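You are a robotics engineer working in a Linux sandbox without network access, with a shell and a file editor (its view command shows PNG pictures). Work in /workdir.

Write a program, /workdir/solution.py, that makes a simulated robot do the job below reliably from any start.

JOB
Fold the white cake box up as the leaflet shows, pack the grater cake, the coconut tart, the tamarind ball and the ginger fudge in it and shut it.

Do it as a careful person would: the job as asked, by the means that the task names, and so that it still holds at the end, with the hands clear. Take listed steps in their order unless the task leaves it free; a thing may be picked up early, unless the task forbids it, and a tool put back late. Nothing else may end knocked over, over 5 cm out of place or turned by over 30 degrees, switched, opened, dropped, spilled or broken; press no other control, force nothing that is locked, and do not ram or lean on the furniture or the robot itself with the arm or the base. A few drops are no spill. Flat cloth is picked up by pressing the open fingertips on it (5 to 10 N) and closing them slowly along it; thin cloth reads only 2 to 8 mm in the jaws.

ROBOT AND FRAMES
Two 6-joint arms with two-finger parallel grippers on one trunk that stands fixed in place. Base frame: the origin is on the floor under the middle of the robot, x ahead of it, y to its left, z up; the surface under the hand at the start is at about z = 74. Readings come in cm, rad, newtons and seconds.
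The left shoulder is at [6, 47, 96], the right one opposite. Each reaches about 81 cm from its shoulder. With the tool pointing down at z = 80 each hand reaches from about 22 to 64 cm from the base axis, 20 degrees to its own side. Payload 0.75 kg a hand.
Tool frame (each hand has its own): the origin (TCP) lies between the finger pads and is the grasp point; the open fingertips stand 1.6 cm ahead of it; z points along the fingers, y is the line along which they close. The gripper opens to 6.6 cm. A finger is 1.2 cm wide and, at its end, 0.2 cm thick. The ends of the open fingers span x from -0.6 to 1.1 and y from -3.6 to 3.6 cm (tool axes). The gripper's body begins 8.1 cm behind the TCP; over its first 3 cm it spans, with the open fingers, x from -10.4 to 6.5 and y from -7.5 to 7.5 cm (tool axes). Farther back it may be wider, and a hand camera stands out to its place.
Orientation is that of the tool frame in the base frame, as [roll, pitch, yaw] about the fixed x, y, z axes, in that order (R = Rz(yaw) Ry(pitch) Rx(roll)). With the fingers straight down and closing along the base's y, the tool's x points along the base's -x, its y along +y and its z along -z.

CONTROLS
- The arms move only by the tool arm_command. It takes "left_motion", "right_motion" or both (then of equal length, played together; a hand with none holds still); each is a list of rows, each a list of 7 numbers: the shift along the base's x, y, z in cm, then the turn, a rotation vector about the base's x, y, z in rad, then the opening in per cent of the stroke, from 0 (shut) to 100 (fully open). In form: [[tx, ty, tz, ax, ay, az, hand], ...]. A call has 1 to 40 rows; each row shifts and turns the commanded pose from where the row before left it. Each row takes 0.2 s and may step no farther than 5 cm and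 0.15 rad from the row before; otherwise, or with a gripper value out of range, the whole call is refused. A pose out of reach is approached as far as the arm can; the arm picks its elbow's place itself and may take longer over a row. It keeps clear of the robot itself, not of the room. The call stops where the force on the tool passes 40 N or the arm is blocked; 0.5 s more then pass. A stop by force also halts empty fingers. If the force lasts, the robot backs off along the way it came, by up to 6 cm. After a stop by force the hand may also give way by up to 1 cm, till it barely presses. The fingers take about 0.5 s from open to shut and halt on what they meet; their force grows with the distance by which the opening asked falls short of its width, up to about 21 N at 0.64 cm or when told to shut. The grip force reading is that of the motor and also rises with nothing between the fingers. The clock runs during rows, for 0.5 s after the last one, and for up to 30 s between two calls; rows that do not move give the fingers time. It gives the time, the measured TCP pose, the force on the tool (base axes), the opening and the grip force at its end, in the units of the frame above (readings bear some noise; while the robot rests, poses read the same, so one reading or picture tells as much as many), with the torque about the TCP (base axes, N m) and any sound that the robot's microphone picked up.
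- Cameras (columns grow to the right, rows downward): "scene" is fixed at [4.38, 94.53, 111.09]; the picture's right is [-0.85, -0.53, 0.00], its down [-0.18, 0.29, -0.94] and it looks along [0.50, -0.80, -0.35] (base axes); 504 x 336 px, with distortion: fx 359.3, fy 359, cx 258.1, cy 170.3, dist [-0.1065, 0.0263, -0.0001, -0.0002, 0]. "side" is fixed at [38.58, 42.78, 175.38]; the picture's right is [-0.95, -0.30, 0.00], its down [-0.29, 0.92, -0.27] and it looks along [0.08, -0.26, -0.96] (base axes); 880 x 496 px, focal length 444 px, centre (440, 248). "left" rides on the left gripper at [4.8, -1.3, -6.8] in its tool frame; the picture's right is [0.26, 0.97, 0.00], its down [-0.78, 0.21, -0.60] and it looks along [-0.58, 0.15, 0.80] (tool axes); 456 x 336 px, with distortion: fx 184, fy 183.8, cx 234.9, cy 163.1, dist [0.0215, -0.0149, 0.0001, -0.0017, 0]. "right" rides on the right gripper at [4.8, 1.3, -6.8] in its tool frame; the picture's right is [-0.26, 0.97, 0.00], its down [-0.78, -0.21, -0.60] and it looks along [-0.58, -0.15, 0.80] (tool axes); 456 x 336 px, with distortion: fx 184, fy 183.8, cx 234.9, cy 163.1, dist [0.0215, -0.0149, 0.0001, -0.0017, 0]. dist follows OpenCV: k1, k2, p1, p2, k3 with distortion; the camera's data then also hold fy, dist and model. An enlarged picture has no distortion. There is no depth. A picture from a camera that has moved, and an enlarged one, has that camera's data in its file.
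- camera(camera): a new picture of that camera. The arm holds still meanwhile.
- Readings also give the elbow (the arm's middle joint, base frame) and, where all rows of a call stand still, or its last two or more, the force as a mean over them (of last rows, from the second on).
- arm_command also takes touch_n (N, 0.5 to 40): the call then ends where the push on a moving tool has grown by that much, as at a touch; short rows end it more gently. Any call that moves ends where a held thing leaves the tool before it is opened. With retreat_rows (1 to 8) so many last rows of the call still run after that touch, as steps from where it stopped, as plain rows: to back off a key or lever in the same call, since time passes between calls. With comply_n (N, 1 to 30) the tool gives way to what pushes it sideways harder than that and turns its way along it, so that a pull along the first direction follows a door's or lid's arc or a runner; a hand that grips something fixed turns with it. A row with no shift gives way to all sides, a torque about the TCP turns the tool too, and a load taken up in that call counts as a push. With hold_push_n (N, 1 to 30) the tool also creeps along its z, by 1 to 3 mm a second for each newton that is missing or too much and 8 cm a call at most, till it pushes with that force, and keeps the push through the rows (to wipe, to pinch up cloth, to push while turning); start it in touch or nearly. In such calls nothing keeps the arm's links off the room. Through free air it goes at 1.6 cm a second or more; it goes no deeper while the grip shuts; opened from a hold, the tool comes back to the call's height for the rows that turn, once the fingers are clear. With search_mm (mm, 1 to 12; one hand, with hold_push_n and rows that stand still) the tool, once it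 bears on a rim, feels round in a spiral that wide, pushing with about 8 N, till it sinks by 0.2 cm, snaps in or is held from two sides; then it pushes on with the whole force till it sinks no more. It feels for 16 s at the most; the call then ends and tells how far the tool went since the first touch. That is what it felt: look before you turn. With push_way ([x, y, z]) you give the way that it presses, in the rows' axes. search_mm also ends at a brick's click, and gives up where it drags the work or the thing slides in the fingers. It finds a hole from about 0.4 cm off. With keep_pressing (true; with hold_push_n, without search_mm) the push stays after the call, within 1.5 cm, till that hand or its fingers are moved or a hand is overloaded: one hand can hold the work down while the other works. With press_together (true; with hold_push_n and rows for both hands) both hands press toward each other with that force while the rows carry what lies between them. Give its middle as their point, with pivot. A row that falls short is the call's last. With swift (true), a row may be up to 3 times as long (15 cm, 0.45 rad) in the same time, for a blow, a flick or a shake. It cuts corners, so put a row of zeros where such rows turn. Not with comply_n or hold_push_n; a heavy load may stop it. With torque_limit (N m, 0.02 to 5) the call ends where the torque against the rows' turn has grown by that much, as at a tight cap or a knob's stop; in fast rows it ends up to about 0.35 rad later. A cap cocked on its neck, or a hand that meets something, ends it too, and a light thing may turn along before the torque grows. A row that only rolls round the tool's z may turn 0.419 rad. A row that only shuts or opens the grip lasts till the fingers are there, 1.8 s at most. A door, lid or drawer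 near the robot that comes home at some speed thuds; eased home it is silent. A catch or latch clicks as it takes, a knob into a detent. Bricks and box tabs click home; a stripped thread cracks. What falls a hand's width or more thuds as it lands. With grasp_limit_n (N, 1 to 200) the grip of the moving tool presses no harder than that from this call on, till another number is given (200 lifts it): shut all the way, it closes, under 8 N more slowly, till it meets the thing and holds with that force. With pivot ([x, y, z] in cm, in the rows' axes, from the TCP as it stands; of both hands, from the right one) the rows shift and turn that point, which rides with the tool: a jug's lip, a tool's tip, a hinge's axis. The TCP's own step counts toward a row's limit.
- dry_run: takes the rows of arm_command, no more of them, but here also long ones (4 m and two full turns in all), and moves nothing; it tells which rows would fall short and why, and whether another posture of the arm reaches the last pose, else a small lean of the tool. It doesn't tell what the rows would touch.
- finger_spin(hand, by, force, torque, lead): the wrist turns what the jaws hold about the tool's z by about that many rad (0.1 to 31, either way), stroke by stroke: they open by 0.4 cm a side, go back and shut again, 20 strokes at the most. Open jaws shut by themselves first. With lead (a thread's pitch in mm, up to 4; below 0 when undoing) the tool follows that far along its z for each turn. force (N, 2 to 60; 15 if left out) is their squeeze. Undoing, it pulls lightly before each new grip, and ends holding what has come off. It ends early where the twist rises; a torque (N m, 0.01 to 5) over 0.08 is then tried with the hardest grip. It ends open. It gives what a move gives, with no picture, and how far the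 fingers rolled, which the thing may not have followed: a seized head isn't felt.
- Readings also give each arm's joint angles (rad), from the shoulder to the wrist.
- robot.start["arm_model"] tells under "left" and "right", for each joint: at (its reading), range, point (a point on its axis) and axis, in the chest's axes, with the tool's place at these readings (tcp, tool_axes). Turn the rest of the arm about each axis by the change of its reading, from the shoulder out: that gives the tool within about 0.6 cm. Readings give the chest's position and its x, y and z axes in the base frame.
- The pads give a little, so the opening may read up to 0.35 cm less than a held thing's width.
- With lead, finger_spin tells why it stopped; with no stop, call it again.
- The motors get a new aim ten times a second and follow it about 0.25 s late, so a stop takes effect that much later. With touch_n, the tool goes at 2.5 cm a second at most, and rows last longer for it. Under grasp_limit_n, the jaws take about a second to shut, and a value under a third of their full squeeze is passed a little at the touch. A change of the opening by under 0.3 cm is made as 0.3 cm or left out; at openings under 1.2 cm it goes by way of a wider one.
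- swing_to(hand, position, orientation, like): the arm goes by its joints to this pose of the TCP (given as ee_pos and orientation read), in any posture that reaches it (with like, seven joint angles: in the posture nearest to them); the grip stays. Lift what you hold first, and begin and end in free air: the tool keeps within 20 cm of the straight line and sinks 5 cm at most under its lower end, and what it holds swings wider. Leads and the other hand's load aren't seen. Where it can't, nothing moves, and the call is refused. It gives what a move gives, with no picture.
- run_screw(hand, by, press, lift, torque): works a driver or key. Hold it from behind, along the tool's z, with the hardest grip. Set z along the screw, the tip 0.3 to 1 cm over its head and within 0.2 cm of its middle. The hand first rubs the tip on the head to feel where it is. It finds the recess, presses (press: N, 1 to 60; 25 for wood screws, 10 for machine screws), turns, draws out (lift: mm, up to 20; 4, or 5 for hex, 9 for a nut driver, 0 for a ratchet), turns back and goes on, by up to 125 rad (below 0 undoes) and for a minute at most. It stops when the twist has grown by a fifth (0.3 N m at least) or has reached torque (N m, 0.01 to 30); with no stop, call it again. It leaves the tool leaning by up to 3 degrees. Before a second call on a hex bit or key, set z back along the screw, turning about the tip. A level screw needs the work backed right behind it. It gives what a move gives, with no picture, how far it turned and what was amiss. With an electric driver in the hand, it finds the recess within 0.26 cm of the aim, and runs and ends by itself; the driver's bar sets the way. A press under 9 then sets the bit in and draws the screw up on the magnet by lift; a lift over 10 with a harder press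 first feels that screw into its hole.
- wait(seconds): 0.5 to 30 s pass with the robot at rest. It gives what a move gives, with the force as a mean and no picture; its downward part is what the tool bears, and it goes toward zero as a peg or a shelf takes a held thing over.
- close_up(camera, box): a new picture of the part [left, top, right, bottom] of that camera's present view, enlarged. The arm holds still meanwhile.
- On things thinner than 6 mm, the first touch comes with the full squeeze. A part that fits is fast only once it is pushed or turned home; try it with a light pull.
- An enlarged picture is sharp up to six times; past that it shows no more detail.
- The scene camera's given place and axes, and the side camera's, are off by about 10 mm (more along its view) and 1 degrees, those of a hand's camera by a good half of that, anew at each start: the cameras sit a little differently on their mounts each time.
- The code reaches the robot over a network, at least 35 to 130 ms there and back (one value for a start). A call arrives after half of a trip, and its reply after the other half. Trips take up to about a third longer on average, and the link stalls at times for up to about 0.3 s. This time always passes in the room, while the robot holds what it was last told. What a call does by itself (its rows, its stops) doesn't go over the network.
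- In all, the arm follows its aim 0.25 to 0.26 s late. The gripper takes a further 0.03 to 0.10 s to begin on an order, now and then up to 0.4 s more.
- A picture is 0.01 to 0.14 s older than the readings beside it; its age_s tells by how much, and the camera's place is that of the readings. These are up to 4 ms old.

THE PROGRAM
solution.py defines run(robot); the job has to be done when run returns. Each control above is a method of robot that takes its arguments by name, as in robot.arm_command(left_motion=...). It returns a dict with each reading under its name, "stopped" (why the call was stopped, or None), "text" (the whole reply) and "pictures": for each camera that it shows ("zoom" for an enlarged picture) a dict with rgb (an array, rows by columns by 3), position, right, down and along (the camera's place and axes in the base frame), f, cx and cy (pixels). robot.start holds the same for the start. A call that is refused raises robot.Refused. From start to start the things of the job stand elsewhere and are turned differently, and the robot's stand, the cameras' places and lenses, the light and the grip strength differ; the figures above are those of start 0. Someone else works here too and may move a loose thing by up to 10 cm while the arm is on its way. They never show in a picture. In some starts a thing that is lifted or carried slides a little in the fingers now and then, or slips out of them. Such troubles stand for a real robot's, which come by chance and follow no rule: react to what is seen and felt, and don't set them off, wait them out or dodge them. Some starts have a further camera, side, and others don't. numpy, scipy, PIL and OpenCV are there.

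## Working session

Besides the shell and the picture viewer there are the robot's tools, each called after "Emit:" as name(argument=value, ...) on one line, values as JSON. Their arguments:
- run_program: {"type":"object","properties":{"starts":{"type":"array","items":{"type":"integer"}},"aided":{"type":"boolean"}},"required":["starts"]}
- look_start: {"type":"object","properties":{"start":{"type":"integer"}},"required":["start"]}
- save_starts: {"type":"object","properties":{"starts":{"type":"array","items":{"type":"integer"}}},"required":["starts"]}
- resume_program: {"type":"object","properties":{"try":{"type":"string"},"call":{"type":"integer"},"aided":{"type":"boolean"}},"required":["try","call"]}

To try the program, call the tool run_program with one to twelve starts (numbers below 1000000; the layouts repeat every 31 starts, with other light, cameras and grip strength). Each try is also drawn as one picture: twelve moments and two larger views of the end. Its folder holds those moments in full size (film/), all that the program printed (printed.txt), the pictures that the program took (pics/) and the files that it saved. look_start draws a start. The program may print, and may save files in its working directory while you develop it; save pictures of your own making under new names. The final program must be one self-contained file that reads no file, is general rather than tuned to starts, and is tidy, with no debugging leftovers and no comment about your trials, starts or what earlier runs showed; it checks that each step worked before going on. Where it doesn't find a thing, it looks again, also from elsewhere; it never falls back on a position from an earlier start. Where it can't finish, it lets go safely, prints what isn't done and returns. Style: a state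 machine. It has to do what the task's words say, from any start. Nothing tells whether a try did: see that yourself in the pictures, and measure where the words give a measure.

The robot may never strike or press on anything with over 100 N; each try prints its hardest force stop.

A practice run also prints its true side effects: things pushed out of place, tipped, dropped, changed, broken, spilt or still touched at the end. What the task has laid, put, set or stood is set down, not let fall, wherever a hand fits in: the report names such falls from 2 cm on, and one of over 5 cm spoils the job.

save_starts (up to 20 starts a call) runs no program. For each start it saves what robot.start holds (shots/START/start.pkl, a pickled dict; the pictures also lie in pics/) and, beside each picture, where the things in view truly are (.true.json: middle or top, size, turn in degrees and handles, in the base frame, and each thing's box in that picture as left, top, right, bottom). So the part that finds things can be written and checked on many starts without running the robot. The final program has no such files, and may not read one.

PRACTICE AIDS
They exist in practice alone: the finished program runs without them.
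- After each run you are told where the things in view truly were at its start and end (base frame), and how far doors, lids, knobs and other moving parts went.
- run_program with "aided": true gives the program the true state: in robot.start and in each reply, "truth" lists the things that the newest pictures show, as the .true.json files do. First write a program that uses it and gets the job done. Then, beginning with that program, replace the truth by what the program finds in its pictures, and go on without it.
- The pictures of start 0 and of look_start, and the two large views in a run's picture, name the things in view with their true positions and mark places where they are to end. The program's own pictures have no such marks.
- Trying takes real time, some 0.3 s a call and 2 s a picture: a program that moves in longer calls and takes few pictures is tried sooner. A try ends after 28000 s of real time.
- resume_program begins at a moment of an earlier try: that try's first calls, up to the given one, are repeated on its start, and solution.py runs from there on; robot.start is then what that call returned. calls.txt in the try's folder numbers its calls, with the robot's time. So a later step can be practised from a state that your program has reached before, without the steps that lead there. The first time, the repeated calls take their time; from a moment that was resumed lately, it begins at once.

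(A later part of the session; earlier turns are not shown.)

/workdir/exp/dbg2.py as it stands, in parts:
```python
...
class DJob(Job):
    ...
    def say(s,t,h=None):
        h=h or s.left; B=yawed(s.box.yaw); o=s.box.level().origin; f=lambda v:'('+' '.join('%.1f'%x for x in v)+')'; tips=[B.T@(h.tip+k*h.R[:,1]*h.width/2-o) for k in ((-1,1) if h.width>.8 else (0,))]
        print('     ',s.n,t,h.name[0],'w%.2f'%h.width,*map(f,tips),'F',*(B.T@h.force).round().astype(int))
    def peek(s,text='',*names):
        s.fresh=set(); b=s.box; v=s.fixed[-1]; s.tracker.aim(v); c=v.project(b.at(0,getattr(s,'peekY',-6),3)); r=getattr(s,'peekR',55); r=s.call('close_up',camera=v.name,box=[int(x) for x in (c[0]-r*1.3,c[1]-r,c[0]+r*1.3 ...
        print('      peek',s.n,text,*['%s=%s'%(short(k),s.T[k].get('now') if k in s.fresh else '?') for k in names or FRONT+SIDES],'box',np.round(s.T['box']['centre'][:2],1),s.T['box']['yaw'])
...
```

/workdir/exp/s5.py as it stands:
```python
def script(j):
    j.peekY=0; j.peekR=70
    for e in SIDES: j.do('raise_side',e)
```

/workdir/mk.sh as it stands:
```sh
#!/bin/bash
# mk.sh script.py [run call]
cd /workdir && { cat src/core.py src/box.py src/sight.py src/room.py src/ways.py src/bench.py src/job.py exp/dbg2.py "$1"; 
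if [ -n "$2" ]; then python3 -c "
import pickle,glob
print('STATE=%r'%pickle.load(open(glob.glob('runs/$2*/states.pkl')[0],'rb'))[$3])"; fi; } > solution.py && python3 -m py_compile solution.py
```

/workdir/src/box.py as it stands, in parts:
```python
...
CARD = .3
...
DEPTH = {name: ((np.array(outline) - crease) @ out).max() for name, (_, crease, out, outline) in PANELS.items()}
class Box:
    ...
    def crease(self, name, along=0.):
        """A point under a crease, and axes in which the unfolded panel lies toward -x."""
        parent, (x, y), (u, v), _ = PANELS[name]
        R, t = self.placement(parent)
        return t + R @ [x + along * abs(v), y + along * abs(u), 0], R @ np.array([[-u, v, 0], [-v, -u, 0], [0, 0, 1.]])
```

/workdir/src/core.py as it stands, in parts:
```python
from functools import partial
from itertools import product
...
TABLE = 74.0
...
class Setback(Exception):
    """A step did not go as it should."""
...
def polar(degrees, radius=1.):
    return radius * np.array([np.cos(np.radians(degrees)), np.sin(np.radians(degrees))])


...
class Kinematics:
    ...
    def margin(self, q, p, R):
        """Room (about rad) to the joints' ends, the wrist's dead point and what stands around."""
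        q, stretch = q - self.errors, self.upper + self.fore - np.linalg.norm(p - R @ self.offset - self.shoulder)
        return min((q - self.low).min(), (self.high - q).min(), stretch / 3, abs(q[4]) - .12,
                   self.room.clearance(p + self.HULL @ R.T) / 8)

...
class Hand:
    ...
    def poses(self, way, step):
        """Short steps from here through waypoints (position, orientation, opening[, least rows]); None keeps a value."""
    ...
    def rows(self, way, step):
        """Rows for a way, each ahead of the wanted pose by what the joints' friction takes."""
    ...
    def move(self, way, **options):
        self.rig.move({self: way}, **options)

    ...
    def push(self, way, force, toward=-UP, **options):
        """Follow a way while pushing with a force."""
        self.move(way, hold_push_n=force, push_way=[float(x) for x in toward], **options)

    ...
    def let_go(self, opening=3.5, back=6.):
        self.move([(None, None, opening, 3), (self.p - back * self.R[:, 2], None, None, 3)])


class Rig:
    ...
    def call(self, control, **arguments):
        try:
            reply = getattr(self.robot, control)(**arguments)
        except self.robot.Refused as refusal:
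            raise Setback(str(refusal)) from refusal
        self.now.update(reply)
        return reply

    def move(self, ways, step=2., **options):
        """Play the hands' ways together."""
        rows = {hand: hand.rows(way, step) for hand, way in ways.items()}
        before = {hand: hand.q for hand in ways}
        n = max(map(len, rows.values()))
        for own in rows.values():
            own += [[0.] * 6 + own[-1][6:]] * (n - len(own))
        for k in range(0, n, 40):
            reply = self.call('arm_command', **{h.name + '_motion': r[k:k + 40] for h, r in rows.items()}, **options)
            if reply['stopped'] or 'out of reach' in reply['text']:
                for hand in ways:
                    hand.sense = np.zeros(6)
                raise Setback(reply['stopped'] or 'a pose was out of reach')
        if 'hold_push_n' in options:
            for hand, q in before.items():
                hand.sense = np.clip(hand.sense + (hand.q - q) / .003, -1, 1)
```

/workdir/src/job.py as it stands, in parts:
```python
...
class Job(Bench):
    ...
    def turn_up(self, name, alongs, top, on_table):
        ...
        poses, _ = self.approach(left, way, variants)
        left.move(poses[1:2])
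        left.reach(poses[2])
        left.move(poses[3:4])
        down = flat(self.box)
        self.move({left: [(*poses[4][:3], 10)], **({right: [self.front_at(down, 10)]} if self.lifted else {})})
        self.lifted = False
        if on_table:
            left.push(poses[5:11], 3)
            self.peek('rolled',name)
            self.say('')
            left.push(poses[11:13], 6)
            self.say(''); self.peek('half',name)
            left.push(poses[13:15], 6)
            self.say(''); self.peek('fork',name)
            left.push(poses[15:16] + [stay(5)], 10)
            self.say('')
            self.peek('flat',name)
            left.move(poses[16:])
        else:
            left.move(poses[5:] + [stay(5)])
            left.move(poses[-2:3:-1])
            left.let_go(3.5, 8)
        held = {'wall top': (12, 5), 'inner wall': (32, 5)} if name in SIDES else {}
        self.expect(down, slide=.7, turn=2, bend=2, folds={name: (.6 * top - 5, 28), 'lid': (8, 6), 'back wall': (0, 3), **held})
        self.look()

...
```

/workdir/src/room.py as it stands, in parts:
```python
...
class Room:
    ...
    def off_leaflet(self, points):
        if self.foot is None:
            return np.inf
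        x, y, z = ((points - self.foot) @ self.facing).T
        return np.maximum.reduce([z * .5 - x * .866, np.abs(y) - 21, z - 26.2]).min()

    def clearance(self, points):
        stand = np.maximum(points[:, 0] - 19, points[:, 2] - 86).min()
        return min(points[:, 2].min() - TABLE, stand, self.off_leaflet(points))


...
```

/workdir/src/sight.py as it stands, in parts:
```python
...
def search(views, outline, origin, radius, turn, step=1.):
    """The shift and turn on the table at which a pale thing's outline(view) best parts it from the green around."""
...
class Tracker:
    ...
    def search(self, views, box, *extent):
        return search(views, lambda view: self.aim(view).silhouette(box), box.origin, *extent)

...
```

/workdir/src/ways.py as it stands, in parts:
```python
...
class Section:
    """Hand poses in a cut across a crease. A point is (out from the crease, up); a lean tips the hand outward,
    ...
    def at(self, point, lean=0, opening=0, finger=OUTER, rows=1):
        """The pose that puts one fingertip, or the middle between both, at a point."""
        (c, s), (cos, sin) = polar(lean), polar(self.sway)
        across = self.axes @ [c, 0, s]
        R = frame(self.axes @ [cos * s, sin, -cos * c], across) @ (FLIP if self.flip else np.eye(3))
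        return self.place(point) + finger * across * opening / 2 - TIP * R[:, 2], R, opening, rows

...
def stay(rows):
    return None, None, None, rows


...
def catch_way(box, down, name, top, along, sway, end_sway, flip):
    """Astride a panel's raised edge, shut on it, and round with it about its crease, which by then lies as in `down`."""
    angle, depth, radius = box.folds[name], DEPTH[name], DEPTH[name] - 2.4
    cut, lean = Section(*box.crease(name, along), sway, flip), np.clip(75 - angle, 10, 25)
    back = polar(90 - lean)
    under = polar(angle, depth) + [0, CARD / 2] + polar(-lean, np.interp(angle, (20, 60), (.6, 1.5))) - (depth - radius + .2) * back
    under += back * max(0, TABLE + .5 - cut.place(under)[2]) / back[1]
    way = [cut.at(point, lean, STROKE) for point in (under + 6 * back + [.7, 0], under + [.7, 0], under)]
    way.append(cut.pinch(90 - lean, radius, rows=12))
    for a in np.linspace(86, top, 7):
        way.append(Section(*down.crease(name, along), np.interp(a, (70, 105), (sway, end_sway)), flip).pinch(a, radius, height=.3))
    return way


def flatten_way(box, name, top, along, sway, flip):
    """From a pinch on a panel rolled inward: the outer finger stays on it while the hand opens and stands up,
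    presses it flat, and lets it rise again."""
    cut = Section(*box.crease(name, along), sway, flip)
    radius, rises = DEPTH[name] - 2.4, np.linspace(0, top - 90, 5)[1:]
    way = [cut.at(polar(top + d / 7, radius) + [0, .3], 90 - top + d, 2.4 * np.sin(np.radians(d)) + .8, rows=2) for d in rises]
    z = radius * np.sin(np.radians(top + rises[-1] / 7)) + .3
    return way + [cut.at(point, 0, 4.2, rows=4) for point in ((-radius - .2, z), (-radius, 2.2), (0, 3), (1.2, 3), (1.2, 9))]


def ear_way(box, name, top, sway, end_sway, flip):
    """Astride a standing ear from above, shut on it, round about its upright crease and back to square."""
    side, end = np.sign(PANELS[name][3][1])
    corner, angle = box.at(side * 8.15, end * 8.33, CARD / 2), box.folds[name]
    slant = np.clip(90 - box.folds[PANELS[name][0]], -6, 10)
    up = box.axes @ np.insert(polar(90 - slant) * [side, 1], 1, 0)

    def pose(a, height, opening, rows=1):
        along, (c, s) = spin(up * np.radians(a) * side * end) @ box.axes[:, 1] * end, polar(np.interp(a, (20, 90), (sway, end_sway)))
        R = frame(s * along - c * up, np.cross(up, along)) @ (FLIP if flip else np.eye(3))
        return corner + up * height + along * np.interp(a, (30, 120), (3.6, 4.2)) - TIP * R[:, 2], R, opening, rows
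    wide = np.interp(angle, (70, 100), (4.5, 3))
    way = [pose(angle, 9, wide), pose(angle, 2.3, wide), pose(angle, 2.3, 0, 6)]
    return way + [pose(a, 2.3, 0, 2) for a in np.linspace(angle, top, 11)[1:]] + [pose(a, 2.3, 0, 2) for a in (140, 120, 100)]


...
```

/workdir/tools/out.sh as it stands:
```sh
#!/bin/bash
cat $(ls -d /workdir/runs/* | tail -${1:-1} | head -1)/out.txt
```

```bash
cd /workdir; tools/out.sh
```

```text
159 raise_side right side t182
   164 0.97 0.3s (43.1 22.4 10) d[-0.5 -0.3  0. ] -0 fwall=8/7 top=6/8 inner=20/19 lid=16/16
   169 0.94 0.3s (43.1 22.5 10) d[-0.5 -0.4 -0. ] -0
      l [-2, 10, 10, 1] m0.13
      peek 176 rolled Rside=139.6 box [43.8 21.9] 10.0
      176  l w0.31 (6.4 -2.8 1.7) F 3 -8 5
      177  l w2.01 (5.1 -1.3 0.5) (6.8 -1.4 1.4) F 3 0 6
      peek 178 half Rside=126.2 box [43.2 21.9] 12.0
      179  l w2.99 (3.8 -1.5 1.1) (6.7 -1.4 1.1) F 0 5 12
      peek 180 fork Rside=135.5 box [43.  21.9] 12.0
      181  l w4.39 (2.0 -1.4 0.9) (6.4 -1.3 0.9) F 16 4 15
      peek 182 flat Rside=135.1 box [42.4 21.8] 14.0
   187 0.90 1.9s (41.1 21.5 17) d[-0.5 -0.3 -0. ] -0 fwall=2/1 inner=33/38 lid=10/? Rside=77/77
187 raise_side left side t212
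   192 0.90 0.3s (41.9 22.9 13) d[-0.4 -0.3  0. ] -0 inner=23/26 lid=17/? Rside=72/71
   197 0.91 0.3s (41.9 22.9 13) d[-0.4 -0.3  0. ] -0
      l [-2, 0, 0, 0] m0.14
      peek 204 rolled Lside=138.7 box [42.3 22.3] 13.0
      204  l w0.31 (-6.3 -2.4 2.0) F -10 7 9
      205  l w1.84 (-6.4 -2.0 1.8) (-4.8 -2.0 0.9) F 7 -8 2
      peek 206 half Lside=135.6 box [42.7 22.3] 11.0
      207  l w2.89 (-5.6 -2.2 1.5) (-2.7 -2.2 1.6) F 1 -3 15
      peek 208 fork Lside=140.3 box [43.5 22. ] 9.0
      209  l w4.25 (-5.8 -2.1 1.3) (-1.6 -2.1 1.3) F -11 4 15
      peek 210 flat Lside=139.3 box [43.6 22. ] 9.0
   215 0.89 2.2s (43.5 21.7 7) d[-0.5 -0.3 -0. ] 0 inner=32/37 lid=12/? Lside=81/81
END 215
```

```bash
cd /workdir; sed -i 's/DEPTH\[name\] - 2\.4/DEPTH[name] - OVERLAP/g; s/2\.4 \* np.sin(np.radians(d)) + .8/OVERLAP * np.sin(np.radians(d)) + 1.2/' src/ways.py; sed -i 's/^SWAYS = /OVERLAP = 1.5\nSWAYS = /' src/ways.py; sed -i 's/left.push(poses\[5:11\], 3)/left.push(poses[5:8], 3); left.push(poses[8:11], 6)/; s/left.push(poses\[11:13\], 6)/left.push(poses[11:13], 8)/; s/left.push(poses\[13:15\], 6)/left.push(poses[13:15], 8)/' src/job.py; ./mk.sh exp/s5.py 116 159
```

```text
(no output)
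```

Emit:
resume_program(try="116_start0", call=159, aided=true)

```text
start 0: the program ran to its end; ended at 245 s after 58 calls; force stops 0; side effects: sweet box inner is still touched; picture: runs/130_start0/film.png
truly, at the start (base frame, cm): white cake box middle [41.0, 19.8, 74.1], turned 17.0 degrees; grater cake middle [45.0, -8.2, 75.5], turned -69.0 degrees; white cake box inside top [41.0, 19.9, 74.3], turned 17.0 degrees; coconut tart middle [47.3, -15.9, 75.4], turned -73.0 degrees; tamarind ball middle [53.0, -5.7, 75.7], turned -73.0 degrees; ginger fudge middle [55.4, -13.4, 75.4], turned 7.0 degrees; white cake box left side middle [30.9, 16.7, 74.1], turned to 0.0 degrees (shut 90.0, open 0.0); white cake box left front ear middle [34.1, 5.9, 74.1], turned to -0.0 degrees (shut 90.0, open 0.0); white cake box front wall middle [44.2, 9.1, 74.1], turned to -0.0 degrees (shut 90.0, open 0.0); white cake box wall top middle [45.0, 6.4, 74.1], turned to -0.0 degrees (shut 90.0, open 0.0); white cake box left back ear middle [27.7, 27.3, 74.1], turned to 0.0 degrees (shut 90.0, open 0.0); cooling tray middle [50.2, -10.8, 74.6], turned -73.0 degrees; white cake box inner wall middle [45.8, 3.8, 74.1], turned to 0.0 degrees (shut 90.0, open 0.0); white cake box back wall middle [37.9, 30.4, 74.1], turned to -0.0 degrees (shut 90.0, open 0.0); white cake box right side middle [51.2, 22.8, 74.1], turned to 0.0 degrees (shut 90.0, open 0.0); white cake box right front ear middle [54.4, 12.0, 74.1], turned to -0.0 degrees (shut 90.0, open 0.0)
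truly, at the end (base frame, cm): white cake box middle [44.5, 22.0, 74.2], turned 6.0 degrees; grater cake middle [45.0, -8.2, 75.5], turned -69.0 degrees; white cake box inside top [44.4, 22.2, 74.4], turned 6.0 degrees; coconut tart middle [47.3, -15.9, 75.4], turned -73.0 degrees; tamarind ball middle [53.0, -5.7, 75.7], turned -73.0 degrees; ginger fudge middle [55.4, -13.4, 75.4], turned 7.0 degrees; white cake box inner wall middle [46.0, 6.2, 76.1], turned to 37.6 degrees (shut 90.0, open 0.0); white cake box wall top middle [45.9, 8.2, 74.3], turned to 9.5 degrees (shut 90.0, open 0.0); white cake box left front ear middle [37.1, 10.0, 76.6], turned to -1.4 degrees (shut 90.0, open 0.0); white cake box left side middle [36.0, 21.1, 76.6], turned to 83.1 degrees (shut 90.0, open 0.0); white cake box front wall middle [45.6, 10.9, 74.2], turned to 0.2 degrees (shut 90.0, open 0.0); white cake box left back ear middle [34.9, 32.2, 76.6], turned to -1.0 degrees (shut 90.0, open 0.0); white cake box right front ear middle [54.4, 11.7, 76.7], turned to -1.0 degrees (shut 90.0, open 0.0); white cake box back wall middle [43.4, 33.1, 74.2], turned to -0.1 degrees (shut 90.0, open 0.0); cooling tray middle [50.2, -10.8, 74.6], turned -73.0 degrees; white cake box right side middle [53.2, 22.9, 76.7], turned to 74.8 degrees (shut 90.0, open 0.0)
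truly, parts that move: white cake box left side turns from 90 (shut) to 0 (open) degrees: 0 at the start, 0 to 143.1 on the way, 83.1 at the end; white cake box left front ear turns from 90 (shut) to 0 (open) degrees: -0 at the start, -14.3 to 1.2 on the way, -1.4 at the end; white cake box front wall turns from 90 (shut) to 0 (open) degrees: -0 at the start, -0.1 to 7 on the way, 0.2 at the end; white cake box wall top turns from 90 (shut) to 0 (open) degrees: -0 at the start, -0 to 14.8 on the way, 9.5 at the end; white cake box left back ear turns from 90 (shut) to 0 (open) degrees: 0 at the start, -14.6 to 1 on the way, -1 at the end; white cake box inner wall turns from 90 (shut) to 0 (open) degrees: 0 at the start, 0 to 37.8 on the way, 37.6 at the end; white cake box back wall turns from 90 (shut) to 0 (open) degrees: -0 at the start, -2.6 to 2.1 on the way, -0.1 at the end; white cake box right side turns from 90 (shut) to 0 (open) degrees: 0 at the start, 0 to 139.5 on the way, 74.8 at the end
```

```bash
cd /workdir; tools/out.sh
```

```text
159 raise_side right side t182
   164 0.97 0.3s (43.1 22.4 10) d[-0.5 -0.3  0. ] -0 fwall=8/7 top=6/8 inner=20/19 lid=16/16
   169 0.96 0.3s (43.1 22.5 10) d[-0.5 -0.4 -0. ] -0
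      l [-2, 10, 10, 1] m0.15
      peek 177 rolled Rside=139.5 box [43.5 22.1] 11.0
      177  l w0.31 (5.6 -2.7 2.2) F 2 -11 9
      178  l w1.90 (4.3 -0.8 0.9) (6.0 -0.8 1.8) F 1 4 0
      peek 179 half Rside=134.2 box [43. 22.] 12.0
      180  l w2.38 (3.8 -1.4 1.4) (6.2 -1.3 1.5) F 0 10 12
      peek 181 fork Rside=137.7 box [42.9 22. ] 13.0
      182  l w4.45 (1.1 -1.5 1.3) (5.6 -1.4 1.3) F 17 5 14
      peek 183 flat Rside=139.5 box [42.2 21.8] 15.0
   188 0.89 2.2s (41.3 21.5 16) d[-0.4 -0.3 -0. ] -1 fwall=3/1 inner=33/38 lid=10/? Rside=81/81
188 raise_side left side t212
   193 0.90 0.3s (42.1 22.8 12) d[-0.5 -0.3  0. ] -1 inner=23/26 lid=17/? Rside=76/76
   198 0.90 0.3s (42.2 22.9 13) d[-0.4 -0.3  0. ] -0
      l [-2, 0, 0, 0] m0.15
      peek 206 rolled Lside=139.4 box [42.4 22.4] 12.0
      206  l w0.31 (-5.6 -2.2 2.6) F -11 6 11
      207  l w1.77 (-5.5 -2.0 2.3) (-3.9 -2.0 1.5) F 4 -7 6
      peek 208 half Lside=139.8 box [42.9 22.3] 10.0
      209  l w2.55 (-5.0 -2.1 1.7) (-2.4 -2.1 1.7) F -3 -2 12
      peek 210 fork Lside=142.8 box [44.1 22. ] 7.0
      211  l w4.35 (-5.2 -2.2 1.5) (-0.8 -2.2 1.5) F -14 6 14
      peek 212 flat Lside=143.1 box [44.1 22. ] 7.0
   217 0.90 2.2s (44.0 21.7 5) d[-0.5 -0.3 -0. ] -1 inner=32/38 lid=12/? Lside=82/83
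END 217
```

```bash
cd /workdir; for r in 076 077 078 079 080 081; do echo "== $r"; cut -c1-230 runs/${r}_start0/out.txt | sed 's/ l w/ w/; s/tip \[[^]]*\] //' | tail -7; done
```

```text
== 076
47 free w3.5 F [-1  3 -6] [35.9, 26.4, 74.2] 16 0 Lfear=73 Lside=86
   plan ear (3, 0, 0, 0) 0.25 [ 0.9  0.4  1.8 -0.1  0.9  1. ]
52 rolled w0.4 F [  6 -11  -5] [35.2, 27.2, 74.4] 21 2 Lfear=144 Lside=78 bwall=-4
56 free w3.5 F [ 0  2 -7] [34.9, 27.0, 74.2] 21 1 Lfear=84 Lside=85 bwall=0
   plan ear (3, 0, 0, 0) 0.25 [ 0.9  0.4  1.9 -0.1  0.9  1.1]
62 rolled w0.3 F [  5 -11  -5] [35.0, 27.1, 74.5] 21 2 Lfear=147 Lside=80 bwall=-4
66 free w3.5 F [-1  2 -6] [34.8, 26.9, 74.2] 20 1 Lfear=87 Lside=86 bwall=0
== 077
17 back A[-8.8  2.8] B[-8.8  2.8] r w0.0 F [ -7 -12   5] [39.9, 20.8, 74.1] -5 0 Lside=84 Rside=84 innerwall=104 walltop=26
19 press A[-7.4  2.6] B[-7.4  2.6] w0.0 F [-12  15  17] [40.3, 20.4, 74.1] -4 0 innerwall=111 walltop=30
22 press A[-8.2  2. ] B[-8.2  2. ] w0.0 F [-7 22 17] [40.4, 20.3, 74.1] -4 0 Lside=86 Rside=86 innerwall=115 walltop=43
25 push A[-9.2  0.5] B[-9.2  0.5] w0.0 F [-7 12  7] [40.3, 20.3, 74.1] -4 0 Lside=88 Rside=88 fwall=90 innerwall=121 walltop=56
27 push A[-9.6 -0. ] B[-9.6 -0. ] w0.0 F [-8 21 14] [40.4, 20.1, 74.1] -2 0 innerwall=119 walltop=60
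29 push A[-9.8 -0. ] B[-9.8 -0. ] w0.0 F [-8 24 18] [40.5, 19.9, 74.1] -2 0 
32 off w0.0 F [ 7 -4 -8] [39.5, 20.6, 74.7] -2 2 innerwall=112 walltop=50
== 078
8 F2 A[-11.5   4.8] B[-6.2  3.3] w5.5 F [-6  4  2] [39.1, 23.1, 74.2] -6 0 Lfear=80 Lside=82 Rfear=80 Rside=82 fwall=47 innerwall=54 walltop=12
11 down A[-11.2   1.5] B[-5.9  0.2] w5.5 F [-7  5 16] [39.2, 23.9, 74.2] -6 0 Lfear=78 Rfear=78 fwall=42 innerwall=46
12  w5.5 F [-7  5 16] [39.2, 23.9, 74.2] -6 0 
15 near A[-9.6  0.9] B[-6.4  0.2] w3.2 F [-6  0 13] [39.3, 23.8, 74.2] -4 0 Lfear=84 Lside=79 Rfear=84 Rside=79 fwall=66
17 squeezed A[-8.7  1.4] B[-8.4  1.4] w0.3 F [-8 13 10] [39.2, 22.2, 74.2] -1 0 Lfear=87 Rfear=87 fwall=80 innerwall=19 walltop=0
20 lean A[-9.1  1.4] B[-8.8  1.4] w0.3 F [-1  9 15] [39.3, 21.9, 74.2] -3 0 fwall=74
23 lean A[-9.3  1.3] B[-9.   1.4] w0.3 F [ 0 10 17] [38.8, 21.9, 74.2] -3 0 Lfear=83 Rfear=83 fwall=65
== 079
3 start A[-6.5  5.7] B[-6.1  5.8] w0.4 F [-6 11 20] [39.4, 22.6, 74.1] -5 0 Lbear=77 Lfear=96 Lside=80 Rbear=79 Rfear=96 Rside=80 fwall=91 innerwall=74 walltop=23
5 F2 A[-6.9  4.9] B[-6.4  4.9] w0.5 F [ 9 -3 14] [39.3, 22.6, 74.1] -5 0 Lfear=89 Lside=82 Rfear=89 Rside=82 fwall=88 innerwall=91 walltop=27
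8 F2 A[-7.2  4.5] B[-6.6  4.4] w0.6 F [ 4 -1 12] [39.5, 22.3, 74.2] -5 0 innerwall=98
11 F2 A[-7.3  4.2] B[-6.7  4. ] w0.7 F [ 3 -1  7] [39.8, 22.1, 74.2] -5 0 
14 F2 A[-8.3  3.9] B[-6.4  3. ] w2.1 F [-11   9  15] [40.0, 21.1, 74.2] -5 0 Lside=84 Rside=84 innerwall=109
17 F2 A[-9.7  4.1] B[-6.5  2.6] w3.5 F [-8  8  9] [40.1, 19.7, 74.2] -5 0 innerwall=106 walltop=24
20 F2 A[-10.9   3.4] B[-6.4  1.3] w5.0 F [-6  6  6] [39.7, 18.1, 74.2] -5 0 Lside=86 innerwall=111
== 080
5 F2 A[-10.9   4.4] B[-5.4  3.9] w5.5 F [-7  8  4] [39.3, 22.2, 74.2] -6 0 Lbear=77 Lfear=89 Lside=84 Rbear=79 Rfear=89 Rside=84 fwall=88 innerwall=100 walltop=26
9 down A[-11.    2.9] B[-5.4  2.5] w5.5 F [-8  8 11] [39.3, 22.1, 74.1] -6 0 innerwall=112 walltop=31
10  w5.5 F [-8  8 11] [39.3, 22.1, 74.1] -6 0 
13 near A[-8.5  2. ] B[-5.9  1.5] w2.7 F [ 8 -8  1] [39.3, 25.3, 74.2] -5 0 Lfear=84 Rfear=84 fwall=56 innerwall=60 walltop=13
15 squeezed A[-8.1  1.7] B[-7.5  1.8] w0.6 F [-8 11  8] [39.4, 23.3, 74.2] -2 0 Lfear=87 Rfear=87 fwall=75 innerwall=24 walltop=6
18 lean A[-8.4  1.5] B[-7.7  1.6] w0.7 F [-3 11 15] [39.4, 23.3, 74.2] -2 0 Lfear=85 Rfear=85 fwall=66 innerwall=26 walltop=8
21 lean A[-8.7  1. ] B[-8.1  1.2] w0.7 F [-2 12 15] [39.1, 23.0, 74.2] -3 0 fwall=60 walltop=6
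== 081
4 F1 A[-5.6  4.9] B[-5.6  4.9] w0.0 F [ 9 -7  3] [38.9, 22.0, 74.2] -5 0 Lbear=77 Lfear=93 Lside=85 Rbear=79 Rfear=93 Rside=85 fwall=89 innerwall=44 walltop=61
8 F2 A[-9.1  4.6] B[-5.5  4.6] w3.5 F [10 -9 -1] [39.1, 21.7, 74.2] -5 0 Lfear=90 Lside=87 Rfear=90 Rside=87 innerwall=41 walltop=68
  ! 10 stopped in row 9 (left hand): the held thing left the tool; the commanded pose is now the measured one
11 V A[-9.   2.9] B[-7.2  2.9] w1.8 F [ 5 -5  3] [39.1, 21.7, 74.2] -5 0 Lside=90 Rside=90 innerwall=65 walltop=95
14 squeezed A[-9.6  2.9] B[-8.   2.9] w1.7 F [-9 14 13] [39.2, 21.0, 74.1] -3 0 
17 lean A[-10.2   2.8] B[-8.6  3. ] w1.6 F [-7 15 17] [39.2, 20.4, 74.4] -3 1 
20 lean A[-11.    2.6] B[-9.4  3.1] w1.7 F [-2 13 16] [38.6, 19.7, 74.3] -2 1 
```

```bash
cd /workdir; python3 - <<'E'
p='src/ways.py'; s=open(p).read()
a=s.index("def flatten_way"); b=s.index("def ear_way")
s=s[:a]+'''def flatten_way(box, name, top, along, sway, flip):
    """From a pinch on a panel rolled inward: the inner finger goes down to hold the box, the outer one presses the panel on."""
    cut, radius = Section(*box.crease(name, along), sway, flip), DEPTH[name] - OVERLAP
    tip = polar(top, radius) + [0, .4]
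    anchor = tip + polar(top + 90) * (tip[1] - CARD) / polar(top - 90)[1]

    def span(point, anchor):
        d = point - anchor
        return cut.at(point, -np.degrees(np.arctan2(d[1], d[0])), np.linalg.norm(d), rows=5)
    return [span(tip, anchor), span(polar(160, radius - .2) + [0, .3], anchor), span(polar(170, radius) + [0, .3], anchor - [1.3, 0])]


'''+s[b:]
open(p,'w').write(s)
p='src/job.py'; s=open(p).read()
a=s.index("            left.push(poses[5:8], 3)"); b=s.index("        held = {")
s=s[:a]+'''            left.push(poses[5:11], 4)
            self.say(''); self.peek('rolled',name)
            left.push(poses[11:12] + [stay(3)], 10)
            self.say(''); self.peek('anchor',name)
            left.push(poses[12:13] + [stay(3)], 12)
            self.say(''); self.peek('160',name)
            left.push(poses[13:14] + [stay(3)], 12)
            self.say(''); self.peek('170',name)
            left.move([poses[11], (*poses[10][:3], 5)])
        else:
            left.move(poses[5:] + [stay(5)])
        left.move(poses[9:3:-1])
        left.let_go(3.5, 10)
'''+s[b:]
open(p,'w').write(s)
E
./mk.sh exp/s5.py 116 159
```

```text
(no output)
```

Emit:
resume_program(try="116_start0", call=159, aided=true)

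```text
start 0: the program ran to its end; ended at 190 s after 6 calls; force stops 0; side effects: sweet box inner is still touched; picture: runs/131_start0/film.png
truly, at the start (base frame, cm): white cake box middle [41.0, 19.8, 74.1], turned 17.0 degrees; grater cake middle [45.0, -8.2, 75.5], turned -69.0 degrees; white cake box inside top [41.0, 19.9, 74.3], turned 17.0 degrees; coconut tart middle [47.3, -15.9, 75.4], turned -73.0 degrees; tamarind ball middle [53.0, -5.7, 75.7], turned -73.0 degrees; ginger fudge middle [55.4, -13.4, 75.4], turned 7.0 degrees; white cake box left side middle [30.9, 16.7, 74.1], turned to 0.0 degrees (shut 90.0, open 0.0); white cake box left front ear middle [34.1, 5.9, 74.1], turned to -0.0 degrees (shut 90.0, open 0.0); white cake box front wall middle [44.2, 9.1, 74.1], turned to -0.0 degrees (shut 90.0, open 0.0); white cake box wall top middle [45.0, 6.4, 74.1], turned to -0.0 degrees (shut 90.0, open 0.0); white cake box left back ear middle [27.7, 27.3, 74.1], turned to 0.0 degrees (shut 90.0, open 0.0); cooling tray middle [50.2, -10.8, 74.6], turned -73.0 degrees; white cake box inner wall middle [45.8, 3.8, 74.1], turned to 0.0 degrees (shut 90.0, open 0.0); white cake box back wall middle [37.9, 30.4, 74.1], turned to -0.0 degrees (shut 90.0, open 0.0); white cake box right side middle [51.2, 22.8, 74.1], turned to 0.0 degrees (shut 90.0, open 0.0); white cake box right front ear middle [54.4, 12.0, 74.1], turned to -0.0 degrees (shut 90.0, open 0.0)
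truly, at the end (base frame, cm): white cake box middle [43.6, 22.9, 78.0], turned 10.0 degrees; grater cake middle [45.0, -8.2, 75.5], turned -69.0 degrees; white cake box inside top [43.5, 23.1, 78.1], turned 10.0 degrees; coconut tart middle [47.3, -15.9, 75.4], turned -73.0 degrees; tamarind ball middle [53.0, -5.7, 75.7], turned -73.0 degrees; ginger fudge middle [55.4, -13.4, 75.4], turned 7.0 degrees; white cake box inner wall middle [46.1, 8.1, 84.6], turned to 18.7 degrees (shut 90.0, open 0.0); white cake box wall top middle [45.8, 9.9, 82.6], turned to 7.3 degrees (shut 90.0, open 0.0); white cake box front wall middle [45.4, 12.4, 81.4], turned to 6.9 degrees (shut 90.0, open 0.0); white cake box left front ear middle [35.0, 10.4, 81.2], turned to 0.4 degrees (shut 90.0, open 0.0); white cake box right side middle [54.0, 24.7, 78.0], turned to 0.1 degrees (shut 90.0, open 0.0); white cake box right front ear middle [55.9, 14.1, 81.2], turned to 0.5 degrees (shut 90.0, open 0.0); white cake box right back ear middle [52.2, 35.2, 74.9], turned to 1.2 degrees (shut 90.0, open 0.0); white cake box left side middle [33.1, 21.0, 78.0], turned to 0.2 degrees (shut 90.0, open 0.0); leaflet middle [74.0, 35.0, 87.3], turned -99.0 degrees; white cake box back wall middle [41.7, 33.4, 74.8], turned to 0.3 degrees (shut 90.0, open 0.0)
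truly, parts that move: white cake box left side turns from 90 (shut) to 0 (open) degrees: 0 at the start, 0 to 0.2 on the way, 0.2 at the end; white cake box left front ear turns from 90 (shut) to 0 (open) degrees: -0 at the start, -0 to 0.4 on the way, 0.4 at the end; white cake box front wall turns from 90 (shut) to 0 (open) degrees: -0 at the start, -0 to 7 on the way, 6.9 at the end; white cake box wall top turns from 90 (shut) to 0 (open) degrees: -0 at the start, -0 to 14.8 on the way, 7.3 at the end; white cake box left back ear turns from 90 (shut) to 0 (open) degrees: 0 at the start, 0 to 0 on the way, 0 at the end; white cake box inner wall turns from 90 (shut) to 0 (open) degrees: 0 at the start, 0 to 26.2 on the way, 18.7 at the end; white cake box back wall turns from 90 (shut) to 0 (open) degrees: -0 at the start, -0 to 0.3 on the way, 0.3 at the end; white cake box right side turns from 90 (shut) to 0 (open) degrees: 0 at the start, 0 to 0.1 on the way, 0.1 at the end
```

```bash
cd /workdir; tools/out.sh
```

```text
159 raise_side right side t182
   164 0.97 0.3s (43.1 22.5 10) d[-0.5 -0.3 -0. ] -0 fwall=8/7 top=5/7 inner=20/19 lid=16/16
  ! 165 left  n: row 16 (row 16: the arm is stretched; short by 0.4 cm and 0.017 rad)
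EXC 165 ^^^^^^^^
  File "solution.py", line 1040, in approach
    hand.fly(start, self.headroom)
    ~~~~~~~~^^^^^^^^^^^^^^^^^^^^^^
  File "solution.py", line 238, in fly
    self.move(way(z), step=3.5)
    ~~~~~~~~~^^^^^^^^^^^^^^^^^^
  File "solution.py", line 204, in move
    self.rig.move({self: way}, **options)
    ~~~~~~~~~~~~~^^^^^^^^^^^^^^^^^^^^^^^^
  File "solution.py", line 271, in move
    raise Setback(reply['stopped'] or 'a pose was out of reach')
<run_path>.Setback: a pose was out of reach

END 165
```

```bash
cd /workdir; grep -h -i "stopped" runs/*/out.txt runs/*/calls.txt 2>/dev/null | sed 's/^ *! *[0-9]* *//; s/[0-9.]\+/N/g' | cut -c1-220 | sort | uniq -c | sort -rn | head; python3 - <<'E'
p='src/core.py'; s=open(p).read()
s=s.replace("from functools import partial","import re\nfrom functools import partial")
s=s.replace("self.room.clearance(p + self.HULL @ R.T) / 8)","self.room.clearance(p + self.HULL @ R.T))")
a=s.index("        for k in range(0, n, 40):"); b=s.index("        if 'hold_push_n' in options")
s=s[:a]+'''        k = 0
        while k < n:
            reply = self.call('arm_command', **{h.name + '_motion': r[k:k + 40] for h, r in rows.items()}, **options)
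            lost = not laden and re.search(r'row (\\d+).*left the tool', reply['text'])
            if reply['stopped']:
                for hand in ways:
                    hand.sense = np.zeros(6)
                if not lost:
                    raise Setback(reply['stopped'])
            k += max(int(lost[1]), 1) if lost else 40
'''+s[b:]
s=s.replace('''    def move(self, ways, step=2., **options):
        """Play the hands' ways together."""''','''    def move(self, ways, step=2., laden=False, **options):
        """Play the hands' ways together. Card may slip from between the fingers on the way, a load may not."""''')
s=s.replace('''                break

    def fly''','''                return
        if np.linalg.norm(p - self.p) > within + 1.2:
            raise Setback('the %s hand did not get to its pose' % self.name)

    def fly''')
open(p,'w').write(s)
p='src/room.py'; s=open(p).read()
s=s.replace("return min(points[:, 2].min() - TABLE, stand, self.off_leaflet(points))","return min((points[:, 2].min() - TABLE) / 3, stand / 8, self.off_leaflet(points) / 8)")
open(p,'w').write(s)
E
./mk.sh exp/s5.py 116 159
```

```text
     25 stopped in row N (left hand): the force on the tool passed its limit at N N (the readings are from after the 
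      2 stopped in row N (left hand): the held thing left the tool; the commanded pose is now the measured one
      2 N  left t N p [N N N] err [-N -N  N] rerr [ N  N -N] F [N, -N, N] w N N stopped in row N (left hand): the force on the tool passed its limit at N N (the readings are from after the stop); the commanded pose is now the me
      2     raise Setback(reply['stopped'] or 'a pose was out of reach')
      1 stopped in row N (left hand): the force on the tool passed its limit at N N (the readings are from after the
      1 stopped in row N (left hand): the arm was blocked (hand on the other arm); the commanded pose is now the meas
      1 stopped in row N (left hand): the arm was blocked (arm near the other arm); the commanded pose is now the meas
      1 N  right t N p [N N N] err [ N -N  N] rerr [ N  N -N] F [N, N, N] w N N stopped in row N (right hand): the force on the tool passed its limit at N N (the readings are from after the stop); the commanded pose is now the m
      1 N  right t N p [N N N ] err [ N -N -N] rerr [-N  N -N] F [N, N, -N] w N N stopped in row N (right hand): the force on the tool passed its limit at N N (the readings are from after the stop); the commanded pose is now the
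      1 N  right t N p [N  N N] err [ N  -N -N] rerr [-N -N -N] F [N, N, -N] w N N stopped in row N (left hand): the force on the tool passed its limit at N N (the readings are from after the stop); the commanded pose is now the
```

Emit:
resume_program(try="116_start0", call=159, aided=true)

```text
start 0: the program ran to its end; ended at 211 s after 24 calls; force stops 1, the hardest at 40 N; side effects: sweet box inner is still touched; sweet box right side is still touched; picture: runs/132_start0/film.png
truly, at the start (base frame, cm): white cake box middle [41.0, 19.8, 74.1], turned 17.0 degrees; grater cake middle [45.0, -8.2, 75.5], turned -69.0 degrees; white cake box inside top [41.0, 19.9, 74.3], turned 17.0 degrees; coconut tart middle [47.3, -15.9, 75.4], turned -73.0 degrees; tamarind ball middle [53.0, -5.7, 75.7], turned -73.0 degrees; ginger fudge middle [55.4, -13.4, 75.4], turned 7.0 degrees; white cake box left side middle [30.9, 16.7, 74.1], turned to 0.0 degrees (shut 90.0, open 0.0); white cake box left front ear middle [34.1, 5.9, 74.1], turned to -0.0 degrees (shut 90.0, open 0.0); white cake box front wall middle [44.2, 9.1, 74.1], turned to -0.0 degrees (shut 90.0, open 0.0); white cake box wall top middle [45.0, 6.4, 74.1], turned to -0.0 degrees (shut 90.0, open 0.0); white cake box left back ear middle [27.7, 27.3, 74.1], turned to 0.0 degrees (shut 90.0, open 0.0); cooling tray middle [50.2, -10.8, 74.6], turned -73.0 degrees; white cake box inner wall middle [45.8, 3.8, 74.1], turned to 0.0 degrees (shut 90.0, open 0.0); white cake box back wall middle [37.9, 30.4, 74.1], turned to -0.0 degrees (shut 90.0, open 0.0); white cake box right side middle [51.2, 22.8, 74.1], turned to 0.0 degrees (shut 90.0, open 0.0); white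 cake box right front ear middle [54.4, 12.0, 74.1], turned to -0.0 degrees (shut 90.0, open 0.0)
truly, at the end (base frame, cm): white cake box middle [42.9, 21.9, 74.1], turned 12.0 degrees; grater cake middle [45.0, -8.2, 75.5], turned -69.0 degrees; white cake box inside top [42.9, 22.0, 74.3], turned 12.0 degrees; coconut tart middle [47.3, -15.9, 75.4], turned -73.0 degrees; tamarind ball middle [53.0, -5.7, 75.7], turned -73.0 degrees; ginger fudge middle [55.4, -13.4, 75.4], turned 7.0 degrees; white cake box right side middle [49.0, 23.2, 75.7], turned to 139.6 degrees (shut 90.0, open 0.0); white cake box inner wall middle [46.3, 6.4, 76.1], turned to 36.3 degrees (shut 90.0, open 0.0); white cake box wall top middle [45.9, 8.3, 74.3], turned to 11.2 degrees (shut 90.0, open 0.0); white cake box front wall middle [45.3, 11.0, 74.2], turned to 0.4 degrees (shut 90.0, open 0.0); white cake box left front ear middle [34.9, 8.6, 74.2], turned to 0.4 degrees (shut 90.0, open 0.0); white cake box right front ear middle [51.9, 12.4, 76.3], turned to -14.2 degrees (shut 90.0, open 0.0); white cake box right back ear middle [47.2, 34.0, 76.2], turned to -14.1 degrees (shut 90.0, open 0.0); white cake box back wall middle [40.6, 32.7, 74.1], turned to 0.0 degrees (shut 90.0, open 0.0); white cake box left side middle [32.5, 19.6, 74.2], turned to 1.3 degrees (shut 90.0, open 0.0); cooling tray middle [50.2, -10.8, 74.6], turned -73.0 degrees
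truly, parts that move: white cake box left side turns from 90 (shut) to 0 (open) degrees: 0 at the start, 0 to 1.8 on the way, 1.3 at the end; white cake box left front ear turns from 90 (shut) to 0 (open) degrees: -0 at the start, -0 to 0.4 on the way, 0.4 at the end; white cake box front wall turns from 90 (shut) to 0 (open) degrees: -0 at the start, -0 to 7 on the way, 0.4 at the end; white cake box wall top turns from 90 (shut) to 0 (open) degrees: -0 at the start, -0 to 14.8 on the way, 11.2 at the end; white cake box left back ear turns from 90 (shut) to 0 (open) degrees: 0 at the start, 0 to 0 on the way, 0 at the end; white cake box inner wall turns from 90 (shut) to 0 (open) degrees: 0 at the start, 0 to 36.3 on the way, 36.3 at the end; white cake box back wall turns from 90 (shut) to 0 (open) degrees: -0 at the start, -0 to 2.3 on the way, 0 at the end; white cake box right side turns from 90 (shut) to 0 (open) degrees: 0 at the start, 0 to 144.6 on the way, 139.6 at the end
```

```bash
cd /workdir; tools/out.sh
```

```text
159 raise_side right side t182
   164 0.97 0.3s (43.1 22.5 10) d[-0.5 -0.3  0. ] -0 fwall=8/7 top=6/7 inner=20/19 lid=16/16
   169 0.95 0.3s (43.1 22.5 10) d[-0.5 -0.4  0. ] -0
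      l [-2, 10, 10, 1] m0.15
      175  l w0.31 (5.7 -2.8 2.2) F 2 -10 7
      peek 176 rolled Rside=139.4 box [43.6 22.1] 11.0
      177  l w2.52 (5.0 -1.6 0.6) (6.4 -1.5 2.7) F 13 -13 13
      peek 178 anchor Rside=128.8 box [43.3 22.1] 11.0
      179  l w1.77 (4.8 -1.5 0.5) (6.1 -1.6 1.7) F 3 4 15
      peek 180 160 Rside=139.0 box [43.3 22.1] 11.0
      181  l w2.58 (3.2 -1.7 0.9) (5.6 -1.7 1.6) F 4 8 19
      peek 182 170 Rside=144.6 box [43.  21.9] 12.0
EXC 183 , line 1239, in turn_up
    left.move([poses[11], (*poses[10][:3], 5)])
    ~~~~~~~~~^^^^^^^^^^^^^^^^^^^^^^^^^^^^^^^^^^
  File "solution.py", line 205, in move
    self.rig.move({self: way}, **options)
    ~~~~~~~~~~~~~^^^^^^^^^^^^^^^^^^^^^^^^
  File "solution.py", line 277, in move
    raise Setback(reply['stopped'])
<run_path>.Setback: stopped in row 6 (left hand): the force on the tool passed its limit at 40 N (the readings are from after the stop); the commanded pose is now the measured one

END 183
```

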